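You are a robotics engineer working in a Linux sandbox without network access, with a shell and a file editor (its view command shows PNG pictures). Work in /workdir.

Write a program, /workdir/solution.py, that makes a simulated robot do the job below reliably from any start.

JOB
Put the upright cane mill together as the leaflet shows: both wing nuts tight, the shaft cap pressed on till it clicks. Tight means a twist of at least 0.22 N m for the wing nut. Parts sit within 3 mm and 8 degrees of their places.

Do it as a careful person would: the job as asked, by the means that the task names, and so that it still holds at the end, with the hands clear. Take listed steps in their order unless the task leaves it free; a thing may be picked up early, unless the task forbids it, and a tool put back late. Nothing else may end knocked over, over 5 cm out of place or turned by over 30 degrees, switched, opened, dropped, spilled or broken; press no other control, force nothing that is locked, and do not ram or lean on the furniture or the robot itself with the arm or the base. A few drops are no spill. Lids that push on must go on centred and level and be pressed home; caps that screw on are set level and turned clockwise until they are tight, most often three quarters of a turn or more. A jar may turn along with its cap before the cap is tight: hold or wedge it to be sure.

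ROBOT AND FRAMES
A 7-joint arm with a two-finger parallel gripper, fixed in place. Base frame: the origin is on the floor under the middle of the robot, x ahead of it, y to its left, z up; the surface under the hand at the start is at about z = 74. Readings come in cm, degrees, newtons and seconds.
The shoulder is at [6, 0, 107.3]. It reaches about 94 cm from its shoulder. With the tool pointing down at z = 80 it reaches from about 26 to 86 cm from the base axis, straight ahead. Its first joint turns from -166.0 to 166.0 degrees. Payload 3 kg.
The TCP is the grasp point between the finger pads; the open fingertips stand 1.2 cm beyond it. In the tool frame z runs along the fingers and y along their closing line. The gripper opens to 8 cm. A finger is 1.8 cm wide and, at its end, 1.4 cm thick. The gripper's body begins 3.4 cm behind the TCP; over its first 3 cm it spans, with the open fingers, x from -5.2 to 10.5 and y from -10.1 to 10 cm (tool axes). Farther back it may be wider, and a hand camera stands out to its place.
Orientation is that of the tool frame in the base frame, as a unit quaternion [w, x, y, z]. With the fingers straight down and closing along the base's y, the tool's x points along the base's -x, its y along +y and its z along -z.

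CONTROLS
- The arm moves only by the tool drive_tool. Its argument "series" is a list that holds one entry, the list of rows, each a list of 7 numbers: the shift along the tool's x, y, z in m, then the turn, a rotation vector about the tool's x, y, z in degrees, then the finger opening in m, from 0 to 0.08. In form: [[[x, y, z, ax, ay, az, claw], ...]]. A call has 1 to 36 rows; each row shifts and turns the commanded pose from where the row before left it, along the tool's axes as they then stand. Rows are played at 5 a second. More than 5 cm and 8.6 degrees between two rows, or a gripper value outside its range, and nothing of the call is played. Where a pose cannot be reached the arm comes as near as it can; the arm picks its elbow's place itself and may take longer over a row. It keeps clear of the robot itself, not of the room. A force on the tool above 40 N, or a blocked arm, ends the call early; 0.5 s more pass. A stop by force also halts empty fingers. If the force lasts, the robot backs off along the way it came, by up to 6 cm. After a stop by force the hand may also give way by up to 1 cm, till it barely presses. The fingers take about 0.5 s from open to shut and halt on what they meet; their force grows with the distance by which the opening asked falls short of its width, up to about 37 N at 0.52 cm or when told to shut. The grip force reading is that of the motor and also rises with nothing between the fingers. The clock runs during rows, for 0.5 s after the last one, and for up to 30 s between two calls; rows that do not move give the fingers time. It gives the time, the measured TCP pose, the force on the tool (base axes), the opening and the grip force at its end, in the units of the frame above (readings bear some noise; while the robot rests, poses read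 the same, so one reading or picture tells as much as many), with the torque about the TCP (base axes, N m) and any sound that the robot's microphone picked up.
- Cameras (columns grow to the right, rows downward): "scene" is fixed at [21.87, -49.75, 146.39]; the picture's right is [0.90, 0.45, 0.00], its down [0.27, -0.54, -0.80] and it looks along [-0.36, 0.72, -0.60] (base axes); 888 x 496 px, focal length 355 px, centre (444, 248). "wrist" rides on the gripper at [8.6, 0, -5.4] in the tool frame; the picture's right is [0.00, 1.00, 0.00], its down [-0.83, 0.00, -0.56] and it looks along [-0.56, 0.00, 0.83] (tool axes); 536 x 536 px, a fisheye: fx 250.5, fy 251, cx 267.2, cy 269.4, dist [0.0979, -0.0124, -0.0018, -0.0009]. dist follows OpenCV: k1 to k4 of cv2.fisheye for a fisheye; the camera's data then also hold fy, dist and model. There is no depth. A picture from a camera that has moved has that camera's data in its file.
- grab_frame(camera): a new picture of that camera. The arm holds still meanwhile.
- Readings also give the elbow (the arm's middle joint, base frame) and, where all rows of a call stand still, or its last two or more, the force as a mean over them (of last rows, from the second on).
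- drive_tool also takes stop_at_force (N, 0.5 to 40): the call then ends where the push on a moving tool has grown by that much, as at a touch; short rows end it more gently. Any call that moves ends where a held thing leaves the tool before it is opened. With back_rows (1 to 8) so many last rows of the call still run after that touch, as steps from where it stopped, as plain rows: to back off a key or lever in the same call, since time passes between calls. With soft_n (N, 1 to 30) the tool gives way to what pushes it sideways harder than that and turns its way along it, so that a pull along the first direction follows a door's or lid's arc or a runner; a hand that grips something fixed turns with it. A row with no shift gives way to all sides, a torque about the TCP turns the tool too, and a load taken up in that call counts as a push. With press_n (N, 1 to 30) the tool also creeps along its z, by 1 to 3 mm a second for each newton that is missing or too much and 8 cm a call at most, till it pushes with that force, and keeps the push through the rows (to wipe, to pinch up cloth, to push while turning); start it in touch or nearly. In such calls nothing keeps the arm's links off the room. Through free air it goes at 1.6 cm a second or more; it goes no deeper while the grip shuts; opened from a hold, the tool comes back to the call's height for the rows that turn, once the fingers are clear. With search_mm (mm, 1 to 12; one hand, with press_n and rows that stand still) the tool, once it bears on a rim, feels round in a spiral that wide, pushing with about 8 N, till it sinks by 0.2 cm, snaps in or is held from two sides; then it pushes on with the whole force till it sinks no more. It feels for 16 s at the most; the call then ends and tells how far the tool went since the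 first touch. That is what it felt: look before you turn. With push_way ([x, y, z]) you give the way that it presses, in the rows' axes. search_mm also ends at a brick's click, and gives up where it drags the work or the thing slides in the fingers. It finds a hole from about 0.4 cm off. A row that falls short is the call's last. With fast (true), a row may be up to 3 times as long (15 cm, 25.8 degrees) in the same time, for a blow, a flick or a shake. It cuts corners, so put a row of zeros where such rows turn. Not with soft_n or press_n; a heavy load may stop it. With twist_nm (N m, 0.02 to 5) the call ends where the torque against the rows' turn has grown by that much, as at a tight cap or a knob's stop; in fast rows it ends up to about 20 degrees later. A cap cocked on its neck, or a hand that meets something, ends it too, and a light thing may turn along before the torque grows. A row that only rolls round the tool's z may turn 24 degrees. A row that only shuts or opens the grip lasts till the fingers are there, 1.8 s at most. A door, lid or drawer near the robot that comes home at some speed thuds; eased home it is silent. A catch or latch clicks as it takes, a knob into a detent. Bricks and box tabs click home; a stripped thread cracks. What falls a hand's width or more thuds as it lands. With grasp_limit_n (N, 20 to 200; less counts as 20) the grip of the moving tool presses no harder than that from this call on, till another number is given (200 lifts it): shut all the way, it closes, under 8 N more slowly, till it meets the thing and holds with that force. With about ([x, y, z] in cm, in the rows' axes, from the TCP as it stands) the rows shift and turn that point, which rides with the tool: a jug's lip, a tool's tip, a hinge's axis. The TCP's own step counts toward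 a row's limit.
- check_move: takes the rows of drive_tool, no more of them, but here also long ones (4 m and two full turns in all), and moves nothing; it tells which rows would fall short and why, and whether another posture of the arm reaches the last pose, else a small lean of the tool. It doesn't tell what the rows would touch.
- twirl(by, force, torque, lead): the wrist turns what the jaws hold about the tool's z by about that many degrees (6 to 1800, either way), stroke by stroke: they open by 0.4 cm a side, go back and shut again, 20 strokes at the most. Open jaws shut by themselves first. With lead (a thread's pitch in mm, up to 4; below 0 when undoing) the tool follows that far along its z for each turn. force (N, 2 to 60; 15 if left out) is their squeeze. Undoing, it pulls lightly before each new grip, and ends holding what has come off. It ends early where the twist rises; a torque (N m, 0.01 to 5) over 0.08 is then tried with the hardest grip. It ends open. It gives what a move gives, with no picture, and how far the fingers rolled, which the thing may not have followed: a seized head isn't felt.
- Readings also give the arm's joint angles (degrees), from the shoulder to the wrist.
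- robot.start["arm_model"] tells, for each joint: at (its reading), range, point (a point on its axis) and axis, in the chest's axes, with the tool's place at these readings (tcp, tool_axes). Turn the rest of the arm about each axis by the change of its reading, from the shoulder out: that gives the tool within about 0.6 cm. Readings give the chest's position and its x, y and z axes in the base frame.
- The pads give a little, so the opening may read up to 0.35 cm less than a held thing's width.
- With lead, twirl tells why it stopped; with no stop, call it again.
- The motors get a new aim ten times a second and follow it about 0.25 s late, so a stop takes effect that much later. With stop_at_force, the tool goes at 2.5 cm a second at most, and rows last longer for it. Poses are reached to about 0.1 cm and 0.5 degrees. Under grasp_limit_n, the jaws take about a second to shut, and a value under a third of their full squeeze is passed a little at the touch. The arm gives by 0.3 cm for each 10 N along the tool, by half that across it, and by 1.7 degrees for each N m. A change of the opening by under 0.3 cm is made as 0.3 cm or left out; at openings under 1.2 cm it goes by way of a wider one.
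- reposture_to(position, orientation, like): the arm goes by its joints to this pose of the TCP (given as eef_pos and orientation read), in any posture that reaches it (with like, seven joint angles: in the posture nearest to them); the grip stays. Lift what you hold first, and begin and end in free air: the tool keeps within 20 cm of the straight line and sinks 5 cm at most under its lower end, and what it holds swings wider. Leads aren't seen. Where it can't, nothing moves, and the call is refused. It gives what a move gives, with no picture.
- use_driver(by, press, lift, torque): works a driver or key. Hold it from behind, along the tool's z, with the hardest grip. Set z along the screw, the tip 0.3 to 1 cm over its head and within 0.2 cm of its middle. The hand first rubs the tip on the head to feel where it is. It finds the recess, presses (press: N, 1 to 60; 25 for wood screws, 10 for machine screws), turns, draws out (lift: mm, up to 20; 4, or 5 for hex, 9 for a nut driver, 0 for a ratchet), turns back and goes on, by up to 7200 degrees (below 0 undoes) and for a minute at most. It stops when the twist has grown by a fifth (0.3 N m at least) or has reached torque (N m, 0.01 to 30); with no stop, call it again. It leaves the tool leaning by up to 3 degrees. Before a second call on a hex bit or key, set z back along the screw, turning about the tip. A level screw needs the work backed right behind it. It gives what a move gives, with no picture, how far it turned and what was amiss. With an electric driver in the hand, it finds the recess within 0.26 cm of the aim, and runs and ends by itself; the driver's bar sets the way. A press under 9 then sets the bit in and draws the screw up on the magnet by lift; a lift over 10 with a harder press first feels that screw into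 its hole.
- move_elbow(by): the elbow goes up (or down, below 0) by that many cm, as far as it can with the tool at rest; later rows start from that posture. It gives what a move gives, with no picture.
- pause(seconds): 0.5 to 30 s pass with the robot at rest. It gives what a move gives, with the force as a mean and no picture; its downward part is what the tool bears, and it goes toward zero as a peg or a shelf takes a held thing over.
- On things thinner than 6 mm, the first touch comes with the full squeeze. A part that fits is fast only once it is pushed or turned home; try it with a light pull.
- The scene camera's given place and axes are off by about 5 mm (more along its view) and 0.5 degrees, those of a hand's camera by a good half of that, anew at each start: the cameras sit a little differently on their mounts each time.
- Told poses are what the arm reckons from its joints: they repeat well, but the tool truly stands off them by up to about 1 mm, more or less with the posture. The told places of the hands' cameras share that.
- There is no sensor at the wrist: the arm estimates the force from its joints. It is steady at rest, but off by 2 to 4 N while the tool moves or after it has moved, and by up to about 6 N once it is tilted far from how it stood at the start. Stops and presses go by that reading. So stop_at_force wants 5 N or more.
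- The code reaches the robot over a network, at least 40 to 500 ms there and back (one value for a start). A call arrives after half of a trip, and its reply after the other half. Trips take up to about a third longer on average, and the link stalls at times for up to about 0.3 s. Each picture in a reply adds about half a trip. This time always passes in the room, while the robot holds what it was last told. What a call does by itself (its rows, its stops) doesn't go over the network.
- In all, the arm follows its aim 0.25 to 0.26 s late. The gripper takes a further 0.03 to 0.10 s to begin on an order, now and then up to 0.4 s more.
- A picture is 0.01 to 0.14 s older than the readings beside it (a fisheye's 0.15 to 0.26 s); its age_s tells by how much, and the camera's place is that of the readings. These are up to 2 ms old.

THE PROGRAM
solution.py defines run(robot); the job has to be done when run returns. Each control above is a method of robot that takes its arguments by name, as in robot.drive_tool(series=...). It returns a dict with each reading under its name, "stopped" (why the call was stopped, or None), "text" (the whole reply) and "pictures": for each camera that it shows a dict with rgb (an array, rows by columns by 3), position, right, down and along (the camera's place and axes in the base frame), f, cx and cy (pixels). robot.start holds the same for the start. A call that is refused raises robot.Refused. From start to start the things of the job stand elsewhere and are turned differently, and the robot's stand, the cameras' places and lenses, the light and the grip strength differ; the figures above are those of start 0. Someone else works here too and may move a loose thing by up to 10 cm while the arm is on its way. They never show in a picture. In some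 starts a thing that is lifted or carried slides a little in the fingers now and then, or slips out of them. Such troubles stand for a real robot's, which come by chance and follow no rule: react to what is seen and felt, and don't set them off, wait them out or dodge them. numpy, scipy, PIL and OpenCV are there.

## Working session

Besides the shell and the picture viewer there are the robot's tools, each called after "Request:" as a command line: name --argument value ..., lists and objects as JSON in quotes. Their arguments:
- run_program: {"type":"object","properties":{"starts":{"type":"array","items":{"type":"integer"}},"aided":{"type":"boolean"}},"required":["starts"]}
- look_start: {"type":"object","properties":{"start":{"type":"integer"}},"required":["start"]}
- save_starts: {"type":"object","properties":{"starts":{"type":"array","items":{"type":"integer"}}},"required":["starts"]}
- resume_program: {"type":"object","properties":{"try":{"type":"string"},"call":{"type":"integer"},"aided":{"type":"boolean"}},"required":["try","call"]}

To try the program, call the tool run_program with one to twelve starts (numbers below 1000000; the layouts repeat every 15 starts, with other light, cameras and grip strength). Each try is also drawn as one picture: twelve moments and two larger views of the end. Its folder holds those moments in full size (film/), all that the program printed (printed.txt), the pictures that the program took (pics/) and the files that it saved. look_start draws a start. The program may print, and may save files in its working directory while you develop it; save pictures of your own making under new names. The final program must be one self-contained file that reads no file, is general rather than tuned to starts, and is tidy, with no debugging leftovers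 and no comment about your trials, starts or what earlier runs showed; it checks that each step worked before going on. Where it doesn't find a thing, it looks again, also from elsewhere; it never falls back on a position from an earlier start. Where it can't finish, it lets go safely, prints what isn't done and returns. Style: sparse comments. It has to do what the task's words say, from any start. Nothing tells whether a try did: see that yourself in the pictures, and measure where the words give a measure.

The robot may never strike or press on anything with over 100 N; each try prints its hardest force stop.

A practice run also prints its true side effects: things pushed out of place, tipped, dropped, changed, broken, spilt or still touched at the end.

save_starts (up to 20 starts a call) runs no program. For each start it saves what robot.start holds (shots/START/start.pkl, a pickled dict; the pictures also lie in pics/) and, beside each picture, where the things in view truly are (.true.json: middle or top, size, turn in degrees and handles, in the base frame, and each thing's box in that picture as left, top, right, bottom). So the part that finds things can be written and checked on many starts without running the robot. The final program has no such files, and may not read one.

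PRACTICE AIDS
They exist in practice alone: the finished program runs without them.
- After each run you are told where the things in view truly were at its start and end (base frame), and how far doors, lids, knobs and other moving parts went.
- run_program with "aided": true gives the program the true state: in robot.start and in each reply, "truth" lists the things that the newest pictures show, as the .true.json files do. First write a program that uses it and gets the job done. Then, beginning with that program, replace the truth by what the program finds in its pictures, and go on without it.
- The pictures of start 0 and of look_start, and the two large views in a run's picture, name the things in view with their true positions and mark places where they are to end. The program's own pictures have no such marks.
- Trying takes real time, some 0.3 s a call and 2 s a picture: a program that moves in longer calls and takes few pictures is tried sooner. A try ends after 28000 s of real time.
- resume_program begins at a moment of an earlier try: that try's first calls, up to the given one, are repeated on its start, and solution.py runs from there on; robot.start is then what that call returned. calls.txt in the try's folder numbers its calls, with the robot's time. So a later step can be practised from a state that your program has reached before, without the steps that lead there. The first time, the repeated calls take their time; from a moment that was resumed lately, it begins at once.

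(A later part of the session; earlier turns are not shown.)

```bash
cd /workdir; cat > lg.sh <<'EOF'
#!/bin/bash
# short log from the first trouble on
awk '/DROP|TROUBLE/{f=1} f' runs/$(printf %03d $1)_start$2/log.txt | grep -v 'travel\|elbow\|stroke\|  close \[\|  aim \|in hand\|plan cost\|  seen \|lowered\|  grip \|confirm \[\|lost view\|slipped out | None\|    \[\|^  \|Traceback\|looking for' | sed 's/array(//g; s/stopped in row.*//' | cut -c1-${3:-110}
EOF
chmod +x lg.sh; for s in 80 81 82; do echo == $s; ./lg.sh 32 $s; done
```

```text
== 80
 111   close ([34.2, 54.6, 81. ]), 1, '1.37 0.60') view 17
 111 mount bush from [34.2 54.6 81. ]
 146 DROP bush at [0.78 0.21 8.91]
 158   16.0 ([26.4, 54.4, 79.5]), 19, '1.51 0.70')
 174   close ([26.4, 54.3, 79.6]), 16, '1.43 0.62') view 26
 174 mount bush from [26.5 54.3 79.6]
 225 mount bush from [64.8 26.8 75.3]
 251 DROP bush at [-1.29  0.37  7.62]
 264   16.0 ([32.2, 60.2, 79.3]), 72, '1.40 0.55')
 284   close ([32.2, 60.2, 79.5]), 71, '1.38 0.54') view 39
 284 fetch bush from [32.2 60.2 79.5]
 347   16.0 ([67.7, 24. , 75.4]), 70, '1.53 0.63')
 356   close ([67.8, 24. , 75.4]), 70, '1.60 0.65') view 45
 356 mount bush from [55.2 36.  75.3]
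 391 mount bush from [43.2 30.7 75.3]
 425 fetch nut from [35.5 31.9 74.7]
 464   16.0 ([53.3, 33.3, 74.7]), 117, '1.59 0.61')
 474   close ([53.3, 33.2, 74.7]), 117, '1.59 0.57') view 59
 474 mount long from [-8.7 65.7 78.9]
 506 mount short from [17.4 58.1 78.9]
 539 mount short from [20.7 80.2 78.9]
 574 mount gear from [67.3 48.9 75.1]
 585 TROUBLE there is no way to get at the gear | None
 588 mount gear from [52.7 17.3 75.1]
 622 mount gear from [48.6 56.5 75.1]
 650 mount gear from [67.3 48.9 75.1]
 685 mount plate from [18.1 43.4 74.7]
 718 mount bush from [45.1 22.9 75.3]
 747 DROP bush at [ 3.75 -1.51 25.48]
 760   16.0 ([32. , 53.5, 91.5]), 0, '1.42 0.62')
 779   close ([32. , 53.5, 91.5]), 0, '1.45 0.56') view 96
 779 mount bush from [32.  53.5 91.5]
 827 mount bush from [59.8 44.4 75.3]
 855 DROP bush at [-0.72  1.55 19.55]
 856    !  ['heard: thud'] [30.95 58.87 96.31] [ 0.3 -0.2  0. ] 4.86
 868   16.0 ([32.8, 74.2, 75.4]), 70, '1.42 0.65')
 881   close ([32.7, 74.3, 75.4]), 70, '1.55 0.64') view 107
 881 fetch bush from [67.8 24.  75.4]
 922   16.0 ([66.9, 24.7, 75.3]), 0, '1.55 0.64')
 932   close ([66.9, 24.7, 75.3]), 0, '1.64 0.66') view 113
 932 mount bush from [66.9 24.7 75.3]
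 964 drag bush from [32.7 74.3 75.4]
 996   pressed [-0.02  0.21  0.02] F [ 1.3 -1.   8.5] way [ 2.77 -1.15  0.  ] tilt 15
 998   dragged [ 2.7  -1.13 -0.73] F [-1.1 -0.5 -0.7] None
1010   16.0 ([34.9, 73.7, 75.3]), 0, '1.55 0.63')
1022   close ([34.9, 73.7, 75.3]), 0, '1.64 0.63') view 122
<run_path>.Trouble: no bush can be reached

== 81
 240 DROP long at [-2.79  1.01  8.59]
 245    ! 
 245 TROUBLE stopped on the way: 
 252   16.0 ([36.4, 53. , 82.5]), 0, '1.31 0.36')
 273   close ([36.4, 52.8, 82.5]), 0, '1.33 0.30') view 39
 273 mount long from [36.4 52.8 82.5]
 307 TROUBLE the hand met something on its way down | 
 309 mount long from [36.3 52.8 82.5]
 320 TROUBLE the hand met something on its way down | 
 322 mount long from [36.2 53.  82.5]
 346 TROUBLE the hand met something on its way down | 
 348 mount long from [36.3 52.9 82.5]
 361 TROUBLE the hand met something on its way down | 
 363 mount long from [36.3 53.2 82.5]
 373 TROUBLE the hand met something on its way down | 
 375 mount long from [36.5 53.  82.5]
 398 DROP long at [-2.7   1.19 21.02]
 399    !  ['heard: thud'] [ 36.53  53.05 109.4 ] [-0.1  1.4  0.1] 3.31
 410   16.0 ([44.2, 62.4, 76.4]), 90, '1.27 0.32')
 423   close ([44.4, 62.6, 76.4]), 90, '1.26 0.36') view 60
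 423 fetch cap from [48.6 61.4 75. ]
 464   16.0 ([56.2, 57.9, 75. ]), 0, '1.29 0.59')
 475   close ([56.2, 57.9, 75. ]), 0, '1.45 0.60') view 65
 495 mount long from [44.4 62.6 76.4]
 531 mount long from [37.5 50.2 83.4]
 550 mount short from [29.9 78.1 78.9]
 571 DROP short at [-8.29  2.36 13.13]
 572    !  ['heard: thud'] [33.25 57.73 97.29] [1.3 0.5 0.1] 3.6
 582   16.0 None
 582   32.0 ([42.3, 81.7, 77.3]), 69, '0.85 0.22')
 603   close ([43. , 81. , 77.7]), 50, '0.87 0.18') view 82
 603   32.0 ([41.8, 80.5, 77.5]), 67, '0.82 0.17')
 625   close ([42.9, 80.7, 77.7]), 49, '0.85 0.13') view 84
 625   32.0 ([41.1, 81.3, 77.7]), 50, '0.85 0.12')
 650   close ([41.1, 81.2, 77.8]), 50, '0.86 0.13') view 86
 677   200.0 ([43.2, 79.3, 76.4]), 90, '0.90 0.22')
 706   close ([42.3, 80.3, 77.4]), 63, '0.81 0.17') view 95
 706   200.0 ([41.2, 82.6, 77.7]), 54, '0.83 0.12')
 739   close ([41. , 81.6, 77.6]), 63, '0.82 0.16') view 97
 739   200.0 ([39.8, 82. , 77.7]), 51, '0.91 0.15')
 773   close ([42.6, 80.2, 77.2]), 62, '0.84 0.20') view 99
 773 TROUBLE in recovering: a short is nowhere in sight | None
 783 mount short from [16.8 84.  78.9]
 803    ! 
 803 TROUBLE stopped on the way: 
 812   16.0 ([24.3, 65.1, 76.8]), 80, '1.20 0.32')
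 829   close ([24.2, 65.1, 76.7]), 84, '1.30 0.37') view 106
 829 fetch short from [24.2 65.2 76.7]
 883 mount short from [25.7 73.  76.4]
 911 TROUBLE the arm fell short of its goal | None
 930   16.0 ([26.9, 72.8, 76.4]), 90, '1.34 0.37')
 941   close ([26.9, 72.8, 76.4]), 90, '1.34 0.36') view 116
 941 mount short from [26.9 72.8 76.4]
 983 mount short from [33.9 53.8 83.4]
1014   16.0 None
1014   32.0 None
1048   200.0 ([41.7, 82.2, 77.4]), 68, '0.83 0.16')
1079   close ([42.1, 80. , 77.6]), 55, '0.83 0.17') view 134
1079   200.0 None
<run_path>.Trouble: a short is nowhere in sight

== 82
 289 TROUBLE the bush did not come along | None
 292 fetch nut from [63.5 -3.2 74.7]
 382   16.0 ([ 48. , -27.8,  74.7]), 117, '1.60 0.63')
 390   close ([ 48. , -27.8,  74.7]), 117, '1.60 0.64') view 46
 390 mount long from [66.6 58.4 78.9]
 424 mount short from [47.4 18.6 78.9]
 455 fetch short from [66.5 50.9 76.4]
 516 mount short from [ 55.6 -42.4  76.4]
 556 mount short from [57.1  8.9 83.4]
 585 mount gear from [ 50.2 -10.3  75.1]
 608 DROP gear at [ 5.63 -1.67 25.85]
 620   16.0 ([49.1,  5.4, 76.8]), 90, '1.01 0.29')
 636   close ([48.8,  6.1, 76.3]), 30, '1.20 0.62') view 73
 636 mount gear from [38.1 -5.2 75.1]
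 662 DROP gear at [ 1.24 -1.33 26.31]
 675   16.0 ([42.1,  9.3, 75.1]), 180, '1.25 0.48')
 689   close ([42. ,  9.4, 75.3]), 172, '1.33 0.62') view 80
 689 mount gear from [ 69.8 -14.6  75.1]
 737   stuck view 84
 744    ! 
 744   felt: the tool went since the first touch: [0.04, -0.17, -1.8]
 748 mount gear from [48.8  6.1 76.3]
 770   16.0 ([48.4,  6. , 75.1]), 180, '1.05 0.45')
 786   close ([48. ,  6.4, 75.1]), 0, '1.06 0.63') view 90
 786 TROUBLE there is no way to get at the gear | None
 794 fetch bush from [48.6  8.  75.3]
 847   16.0 ([48. , 12.7, 75.4]), 70, '1.40 0.63')
 858   close ([47.9, 12.7, 75.4]), 70, '1.53 0.68') view 95
 858 TROUBLE there is no way to get at the bush | None
 862 mount gear from [48.   6.4 75.1]
 877 DROP gear at [ 7.62 -9.07 11.52]
 878    !  ['heard: thud'] [47.95  6.39 88.2 ] [ 0.8 -1.2 -1. ] 4.96
 889   16.0 ([48. ,  6.4, 75.1]), 0, '1.53 0.66')
 904   close ([48. ,  6.4, 75.1]), 0, '1.62 0.65') view 102
 904 mount gear from [48.   6.4 75.1]
 941 fetch gear from [42.   9.4 75.3]
1009   16.0 ([ 55.7, -42.3,  75.1]), 180, '1.34 0.62')
1018   close ([ 55.7, -42.3,  75.1]), 180, '1.28 0.65') view 113
1018 fetch gear from [ 55.7 -42.3  75.1]
1099   16.0 ([ 55.9, -42.4,  76.8]), 90, '1.42 0.61')
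1109   close ([ 55.9, -42.5,  76.8]), 90, '1.50 0.62') view 119
1109 fetch gear from [ 55.9 -42.5  76.8]
1147   16.0 ([ 55.8, -42.4,  75.1]), 0, '1.56 0.65')
1156   close ([ 55.8, -42.4,  75.1]), 0, '1.62 0.65') view 125
1156 mount gear from [ 55.8 -42.4  75.1]
1173 DROP gear at [10.79  0.07 19.87]
1185   16.0 ([43. ,  3.9, 75.1]), 180, '1.35 0.56')
1196   close ([43. ,  4. , 75.2]), 173, '1.43 0.67') view 132
1196 fetch gear from [43.   4.  75.2]
1258   16.0 ([ 55.6, -42.3,  75.1]), 180, '1.55 0.70')
1267   close ([ 55.6, -42.3,  75.1]), 180, '1.55 0.69') view 138
1267 fetch gear from [ 55.6 -42.3  75.1]
1342   16.0 ([ 55. , -42.1,  76.8]), 90, '1.40 0.61')
1352   close ([ 55. , -42.2,  76.8]), 90, '1.49 0.61') view 144
1352 fetch gear from [ 55.  -42.2  76.8]
1390   16.0 ([ 55.7, -42.4,  75.1]), 0, '1.59 0.67')
1398   close ([ 55.7, -42.4,  75.1]), 0, '1.61 0.64') view 150
1398 mount gear from [ 55.7 -42.4  75.1]
1433 fetch bush from [47.9 12.7 75.4]
1511   16.0 ([ 56.3, -42.5,  75.4]), 70, '1.49 0.60')
1520   close ([ 56.3, -42.5,  75.4]), 70, '1.58 0.65') view 162
1520 fetch bush from [ 56.3 -42.5  75.4]
1563   16.0 ([ 55.6, -42.6,  75.3]), 0, '1.62 0.73')
1571   close ([ 55.6, -42.7,  75.3]), 0, '1.65 0.71') view 169
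SystemError: drops done
```

```bash
cd /workdir; for s in 83 84 85 86 87; do echo == $s; ./lg.sh 32 $s | grep -v 'mount \(bush\|gear\|short\|long\)' | head -48; done; grep -h -B1 elbow runs/032_start8[0-2]/log.txt | cut -c1-120 | head -12
```

```text
== 83
 619 DROP plate at [ 0.85 -2.22 23.14]
 620    !  ['heard: thud'] [59.8  15.1  99.34] [-1.5  1.3 -2.5] 6.59
 633   16.0 None
 633   32.0 None
 665   200.0 ([43.7, 13.4, 74.7]), 0, '0.91 0.68')
 682   close ([43.7, 13.4, 74.7]), 0, '1.11 0.68') view 85
 695   16.0 ([38.4, -0.4, 75.3]), 0, '1.55 0.60')
 704   close ([38.4, -0.4, 75.3]), 0, '1.59 0.59') view 89
 704 mount plate from [43.7 13.4 74.7]
 725 DROP plate at [  0.6  -18.42  14.51]
 727    !  ['heard: thud'] [43.84 15.44 90.1 ] [-1.1  0.7 -2.3] 6.59
 739   16.0 ([43.6, 13.5, 74.7]), 0, '1.33 0.68')
 749   close ([43.6, 13.5, 74.7]), 0, '1.58 0.68') view 96
 749 mount plate from [43.6 13.5 74.7]
 903 mount nut from [ 59.7 -41.6  74.8]
 944 tighten nut from [62.   2.4 92.1]
 944 fetch nut from [ 79.2 -11.5  74.7]
 996   16.0 ([ 59.6, -13. ,  74.7]), 117, '1.40 0.51')
1006   close ([ 59.6, -13. ,  74.7]), 117, '1.43 0.49') view 122
1006 mount nut from [ 59.6 -13.   74.7]
1044 tighten nut from [62.  25.5 92.1]
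1044 mount crank from [45.7 47.  79.5]
1078 mount cap from [ 59.8 -28.3  75. ]
1102 DROP cap at [ 2.32 -0.36 24.07]
1115   16.0 ([65.6,  9.7, 91. ]), 139, '1.08 0.41')
1134   close ([65. ,  9.6, 78.6]), 0, '0.90 0.10') view 139
1134   16.0 ([64.8, 13.2, 79. ]), 67, '0.89 0.26')
1171   close ([64.9, 12.9, 78.6]), 0, '0.88 0.09') view 142
1171   16.0 ([64.1, 18.1, 79.1]), 146, '0.82 0.35')
1203   close ([65.3, 13.7, 78.6]), 0, '0.83 0.10') view 145
1203   32.0 ([65. , 17.4, 78.6]), 0, '0.80 0.11')
1238   close ([59.6, 12.5, 91.2]), 0, '1.02 0.17') view 148
1238   32.0 ([55.3, 14.1, 78.6]), 0, '0.84 0.15')
1279   close ([59.3, 12.7, 91.2]), 0, '1.03 0.13') view 151
1279   32.0 ([55.9, 13.6, 78.6]), 0, '0.86 0.17')
1319   close ([59.4, 12.4, 91.2]), 0, '1.04 0.16') view 154
1355   200.0 ([55.9, 13.6, 78.6]), 0, '0.88 0.20')
1391   close ([59.4, 12.4, 91.2]), 0, '1.04 0.16') view 164
1391   200.0 ([55.7, 13.9, 78.6]), 0, '0.84 0.15')
1437   close ([59.4, 12.4, 91.2]), 0, '1.01 0.15') view 167
1437   200.0 ([55.4, 13.2, 78.6]), 0, '0.83 0.15')
1484   close ([59.4, 12.4, 91.2]), 0, '1.01 0.15') view 170
1484 TROUBLE in recovering: a cap is nowhere in sight | None
1510   16.0 ([63.6,  6.8, 91.2]), 0, '0.92 0.21')
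1530   close ([65. , 13. , 78.6]), 0, '0.91 0.10') view 175
1530   16.0 ([65. ,  9.9, 78.6]), 0, '0.88 0.10')
1564   close ([65.2,  9.8, 78.6]), 0, '0.95 0.13') view 178
1564   16.0 ([65.5, 14.1, 78.6]), 0, '0.81 0.08')
== 84
 742 DROP nut at [15.43  2.37 22.24]
 743    !  ['heard: thud'] [74.58  2.6  97.26] [ 2.9  2.  -5.5] 6.24
 756   16.0 ([79.6,  2.4, 75.2]), 0, '0.85 0.36')
 769   close ([79.6,  2.4, 75.2]), 0, '0.89 0.37') view 101
 769   16.0 None
 769   32.0 None
 812   200.0 ([52.3, 83.3, 74.7]), 117, '0.84 0.38')
 833   close ([53.3, 83.9, 74.3]), 129, '0.31 0.31') view 110
 833   200.0 ([ 73.8, -23.5,  74.7]), 117, '0.93 0.36')
 862   close ([ 73.8, -23.5,  74.7]), 117, '0.99 0.34') view 112
 862   200.0 None
 862 fetch nut from [ 73.8 -23.5  74.7]
 916   16.0 ([ 68.4, -20.8,  74.7]), 117, '0.81 0.27')
 924   close ([ 68.2, -20.5,  74.7]), 117, '0.96 0.39') view 118
 924   16.0 None
 924   32.0 ([79.6,  2.4, 75.2]), 0, '0.82 0.37')
 939   close ([79.6,  2.4, 75.2]), 0, '0.89 0.35') view 120
 939   32.0 None
 973   200.0 None
 973 mount nut from [ 68.2 -20.5  74.7]
1005   16.0 ([ 68.2, -20.5,  74.7]), 117, '1.09 0.39')
1014   close ([ 68.4, -20.7,  74.7]), 117, '0.86 0.21') view 132
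1014   16.0 None
1014   32.0 ([75.9, 11.9, 90.9]), 117, '0.84 0.28')
1037   close ([74.8, 13.1, 90.5]), 71, '0.22 0.25') view 135
1037   32.0 ([79.6,  2.5, 75.2]), 0, '0.92 0.36')
1067   close ([79.6,  2.5, 75.2]), 0, '1.02 0.41') view 137
1067   32.0 ([ 44.3, -14.3,  74.7]), 117, '0.81 0.16')
1092   close ([ 43.7, -13.8,  74. ]), 124, '-0.00 0.18') view 139
1124   200.0 None
1124 TROUBLE there is no way to get at the nut | None
1143 drag nut from [79.6  2.5 75.2]
1165   pressed [ 0.22 -0.16 -0.55] F [-0.1 -0.2  8.1] way [-4.24 -4.24  0.  ] tilt 0
1168   dragged [-3.95 -4.22 -0.39] F [3.2 3.9 8.1] None
1179   16.0 ([76.4, -1.1, 75.2]), 0, '1.03 0.45')
1192   close ([76.4, -1.1, 75.2]), 0, '0.97 0.39') view 151
1192   16.0 None
1192   32.0 ([ 68.2, -20.5,  74.7]), 117, '1.17 0.47')
1223   close ([ 68.2, -20.5,  74.7]), 117, '1.04 0.43') view 153
1223 mount nut from [ 68.2 -20.5  74.7]
1242   16.0 ([ 68.2, -20.5,  74.7]), 117, '1.06 0.37')
1251   close ([ 68.2, -20.5,  74.7]), 117, '0.99 0.35') view 158
1251   16.0 None
1251   32.0 None
1281   200.0 None
1317 DROP nut at [16.14 -0.74 22.14]
1318    !  ['heard: thud'] [71.51  1.8  97.35] [ 2.   2.9 -2.9] 6.24
1330   16.0 ([76.3, -1.1, 75.2]), 0, '0.92 0.41')
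== 85
 299 TROUBLE the short has slid too far in the fingers | None
 320   16.0 ([65.7, -2.7, 76.4]), 90, '1.47 0.51')
 329   close ([65.6, -2.7, 76.4]), 90, '1.64 0.51') view 42
 365   stuck view 46
 371    ! 
 371   felt: the tool went since the first touch: [0.21, -0.05, -1.92]
 390   confirm again [-0.21  0.01  0.  ] -0.4 0.56
 509 mount plate from [33.3 31.1 74.7]
 643 mount nut from [75.2  9.9 74.7]
 672 tighten nut from [52.7 35.  92.1]
 672 mount nut from [86.3 24.5 74.7]
 706 tighten nut from [36.4 51.3 92.1]
 706 mount crank from [ 9.6 57.6 79.5]
 719 DROP crank at [-41.54 -13.56  11.13]
 731   16.0 ([ 9.7, 57.6, 79.5]), 0, '1.30 0.36')
 743   close ([ 9.7, 57.5, 80.3]), 6, '1.48 0.63') view 96
 743 mount crank from [ 9.7 57.5 80.3]
 778 DROP crank at [-3.   -1.13 24.59]
 779    !  ['heard: thud'] [ 46.23  39.87 101.85] [1.2 0.6 2.1] 3.7
 781    !  ['heard: thud, thud'] [ 46.23  39.86 101.84] [1.3 0.6 2.3] 3.7
 790   16.0 None
 790   32.0 None
 815   200.0 None
 815 TROUBLE in recovering: a crank is nowhere in sight | None
 831   16.0 None
 831   32.0 None
 856   200.0 None
<run_path>.Trouble: a crank is nowhere in sight

== 86
 280 DROP gear at [ 3.83 -0.86 23.79]
 295   16.0 None
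 295   32.0 ([15.9, 37.4, 75.1]), 0, '1.35 0.66')
 316   close ([15.8, 37.3, 75.1]), 0, '1.14 0.69') view 40
 382 DROP gear at [-5.98 -3.76 20.29]
 385    !  ['heard: thud, thud'] [34.12 48.13 97.04] [ 0.4 -0.1  1.1] 4.58
 395   16.0 None
 395   32.0 None
 424   200.0 None
 424 TROUBLE in recovering: a gear is nowhere in sight | None
 483   16.0 ([37.5, 47.8, 90.7]), 139, '0.82 0.27')
 502   close ([38.4, 46.6, 89.8]), 120, '0.35 0.23') view 65
 502   16.0 None
 502   32.0 None
 556   200.0 None
<run_path>.Trouble: a gear is nowhere in sight

== 87
 101   close ([57.1, 48.3, 75.3]), 0, '1.68 0.71') view 18
 198 fetch nut from [52.  52.  74.7]
 216    ! 
 218    ! 
 218 TROUBLE the nut slipped out | 
 226   16.0 ([52.2, 52. , 74.8]), 97, '1.53 0.64')
 237   close ([52.2, 52. , 74.8]), 97, '1.51 0.61') view 37
 237 fetch nut from [52.2 52.  74.8]
 280   16.0 ([54.4, 40.3, 74.8]), 97, '1.49 0.59')
 293   close ([54.5, 40.3, 74.8]), 97, '1.54 0.60') view 43
 508 mount plate from [24.9 38.2 74.7]
 571 DROP bush at [ 2.91 -2.34 25.62]
 574    !  ['heard: thud, thud'] [ 34.15  50.09 102.72] [ 1.9 -0.4  2.3] 4.82
 583   16.0 None
 583   32.0 None
 608   200.0 None
 608 TROUBLE in recovering: a bush is nowhere in sight | None
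 638 DROP bush at [ 1.53 -0.77 24.71]
 640    !  ['heard: thud'] [ 34.34  52.17 101.71] [ 0.7 -1.2  1.5] 4.82
 641    !  ['heard: thud, thud'] [ 34.34  52.17 101.7 ] [ 0.7 -1.2  1.5] 4.82
 651   16.0 None
 651   32.0 None
 675   200.0 None
 675 TROUBLE in recovering: a bush is nowhere in sight | None
 729   16.0 None
 729   32.0 None
 753   200.0 None
<run_path>.Trouble: a bush is nowhere in sight

  21     travel [ 69. -11.  39. 127.   8.  61.  -6.] for [110.  -8.  -0. 127.   0.  61.   0.] off 0.08 0.5 
  22     elbow [ 69. -11.  39. 127.   8.  62.  -6.] off 0.08 0.4 
--
 282     travel [  35.   52.   43.   80.  -38.   63. -155.] for [  66.   43.    0.   82.    0.   56. -174.] off 0.05 0.4
 284     elbow [  52.   44.   18.   81.  -15.   57. -166.] off 0.07 0.3 
--
 952     travel [ 36.  28.  39. 104. -20.  55. -21.] for [ 71.  23.   0. 104.   0.  53. -34.] off 0.24 0.6 
 954     elbow [ 45.  26.  29. 104. -15.  54. -24.] off 0.21 0.3 
--
1008     travel [ 29.  34.  36.  90.  -8.  54. -57.] for [ 58.  29.   0.  90.  16.  54. -70.] off 0.06 0.4 
1010     elbow [ 36.  32.  27.  90.  -1.  53. -61.] off 0.06 0.3 
--
```

```bash
cd /workdir && ls && wc -l src/*.py && cat build.sh mk.sh && cat t_dev.py
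```

```text
both.sh
build.sh
cmp.py
core.py
dev.py
e1.py
e10.py
e11.py
e12.py
e13.py
e14.py
e15.py
e16.py
e17.py
e18.py
e18b.py
e19.py
e2.py
e20.py
e21.py
e22.py
e23.py
e24.py
e25.py
e26.py
e27.py
e28.py
e29.py
e3.py
e30.py
e4.py
e5.py
e6.py
e7.py
e8.py
e9.py
ed.py
lg.sh
lib0.py
mk.sh
mount0.pkl
pics
replay.py
res.py
runs
rv.py
shots
solution.py
src
start0
sv.py
t1.py
t10.py
t2.py
t3.py
t4.py
t5.py
t6.py
t7.py
t8.py
t9.py
t_base.py
t_dev.py
t_drop.py
t_nut.py
t_skill.py
tab.py
two.sh
v
vis.py
   252 src/a_geom.py
   185 src/b_shapes.py
   246 src/c_vision.py
   349 src/d_find.py
   186 src/e_arm.py
   159 src/f_plan.py
   140 src/g_grasps.py
   250 src/h_world.py
   246 src/j_look.py
   478 src/k_job.py
  2491 total
#!/bin/bash
cd /workdir; cat src/[a-y]_*.py > core.py
if [ -n "$1" ]; then cat core.py $1 > solution.py; else cat core.py src/z_run.py > solution.py; fi
#!/bin/bash
cd /workdir; cat src/[a-y]_*.py > core.py; cat core.py t_dev.py "$@" > solution.py; python3 -c "import ast;ast.parse(open('solution.py').read())"


# ---- dev harness
import pickle, time, traceback
np.set_printoptions(precision=2, suppress=True, linewidth=200)
LOG = open('log.txt', 'w')
class DevArm(Arm):
    n = 0; t = 0; calls = 0
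    def read(s, reply):
        Arm.read(s, reply); s.t = reply['t']; s.calls += 1
        if 'heard' in s.text or s.stopped and 'changed by as much' not in s.stopped and 'torque grew' not in s.stopped:
            print('%4.0f    ! %s %s' % (s.t, s.stopped or '', [l for l in s.text.split('\n') if 'heard' in l]), s.tool[:3, 3], s.force, s.opening, file=LOG, flush=True)
    def look(s):
        picture = s.robot.grab_frame(camera='wrist')['pictures']['wrist']; s.calls += 1
        s.mounts.append(inv(s.tool) @ camera_pose(picture))
        d = dict(picture); d['grip'] = s.opening; d['mount'] = s.mount; d['told_mount'] = s.told_mount; s.n += 1
        w = s.job.world
        d['things'] = [(t.kind, t.pose, t.score, t.seated) for t in w.things]; d['joints'] = s.joints; d['call'] = s.calls - 1
        d['held'] = s.job.held and (w.things.index(s.job.held), s.job.grip)
        pickle.dump(d, open('v%03d.pkl' % s.n, 'wb'))
        v = View(picture, s, s.opening); v.n = s.n
        return v
def dump(job, name):
    w = job.world
    pickle.dump(dict(things=[(t.kind, t.pose, t.score, t.seated) for t in w.things], cells=w.cells.astype(np.float32), on_table=w.on_table,
                     mount=job.arm.mount, told_mount=job.arm.told_mount, tone=job.arm.tone, bearing=job.bearing, kin=job.kin.__dict__), open(name + '.pkl', 'wb'))
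class DevJob(Job):
    troubles = 0
    def note(s, text):
        s.troubles += text.startswith('TROUBLE')
        print('%4.0f %s' % (s.arm.t, text), file=LOG, flush=True)
    def take_stock(s):
        Job.take_stock(s); dump(s, 'world')
        for t in s.world.things: s.note('%s %s %.0f %.0f %.2f' % (t.kind, t.core, yaw_of(t.pose), tilt_of(t.pose), t.score))
STATE = None
def restore(robot):
    import base64, zlib
    S = pickle.loads(zlib.decompress(base64.b64decode(STATE)))
    arm = DevArm.__new__(DevArm); arm.robot = robot; arm.kin = Kinematics.__new__(Kinematics); arm.kin.__dict__.update(S['kin'])
    arm.heard = ''; arm.read(robot.start); arm.claw = 0 if S['held'] else arm.opening; arm.mounts = []; arm.mount, arm.told_mount = S['mount'], S['told_mount']
    job = arm.job = DevJob(robot, arm); w = job.world; arm.tone, job.bearing = S['tone'], S['bearing']
    grid = np.mgrid[18:98:CELL, -75:75:CELL, 0:1].transpose(1, 2, 3, 0)[:, :, 0]
    w.cells = apply(shift(*arm.kin.shoulder[:2], TABLE) @ rz(job.bearing), grid); w.on_table = S['on_table']
    for k, T, sc, seated in S['things']:
        t = Thing(k, T, sc); t.seated = seated; w.things.append(t)
    if S['last'] is not None: w.things[S['last']].seated = True
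    if S['held']: job.held, job.grip, job.width = w.things[S['held'][0]], S['held'][1], arm.opening
    dump(job, 'world')
    return arm, job
def body(job):
    job.assemble()
def run(robot):
    t0 = time.process_time(); end = 'ok'; cv2.setNumThreads(1)
    if STATE: arm, job = restore(robot)
    else: arm = DevArm(robot, robot.start); job = arm.job = DevJob(robot, arm)
    try:
        if not STATE: job.take_stock()
        body(job)
    except Exception as e:
        end = repr(e); job.note(traceback.format_exc()[-700:])
    print(end, '| seated', sum(t.seated for t in job.world.things), 'troubles', job.troubles, 'pics', arm.n, 'cpu %.0f' % (time.process_time() - t0), 'MB', __import__('resource').getrusage(0).ru_maxrss // 1024)
```

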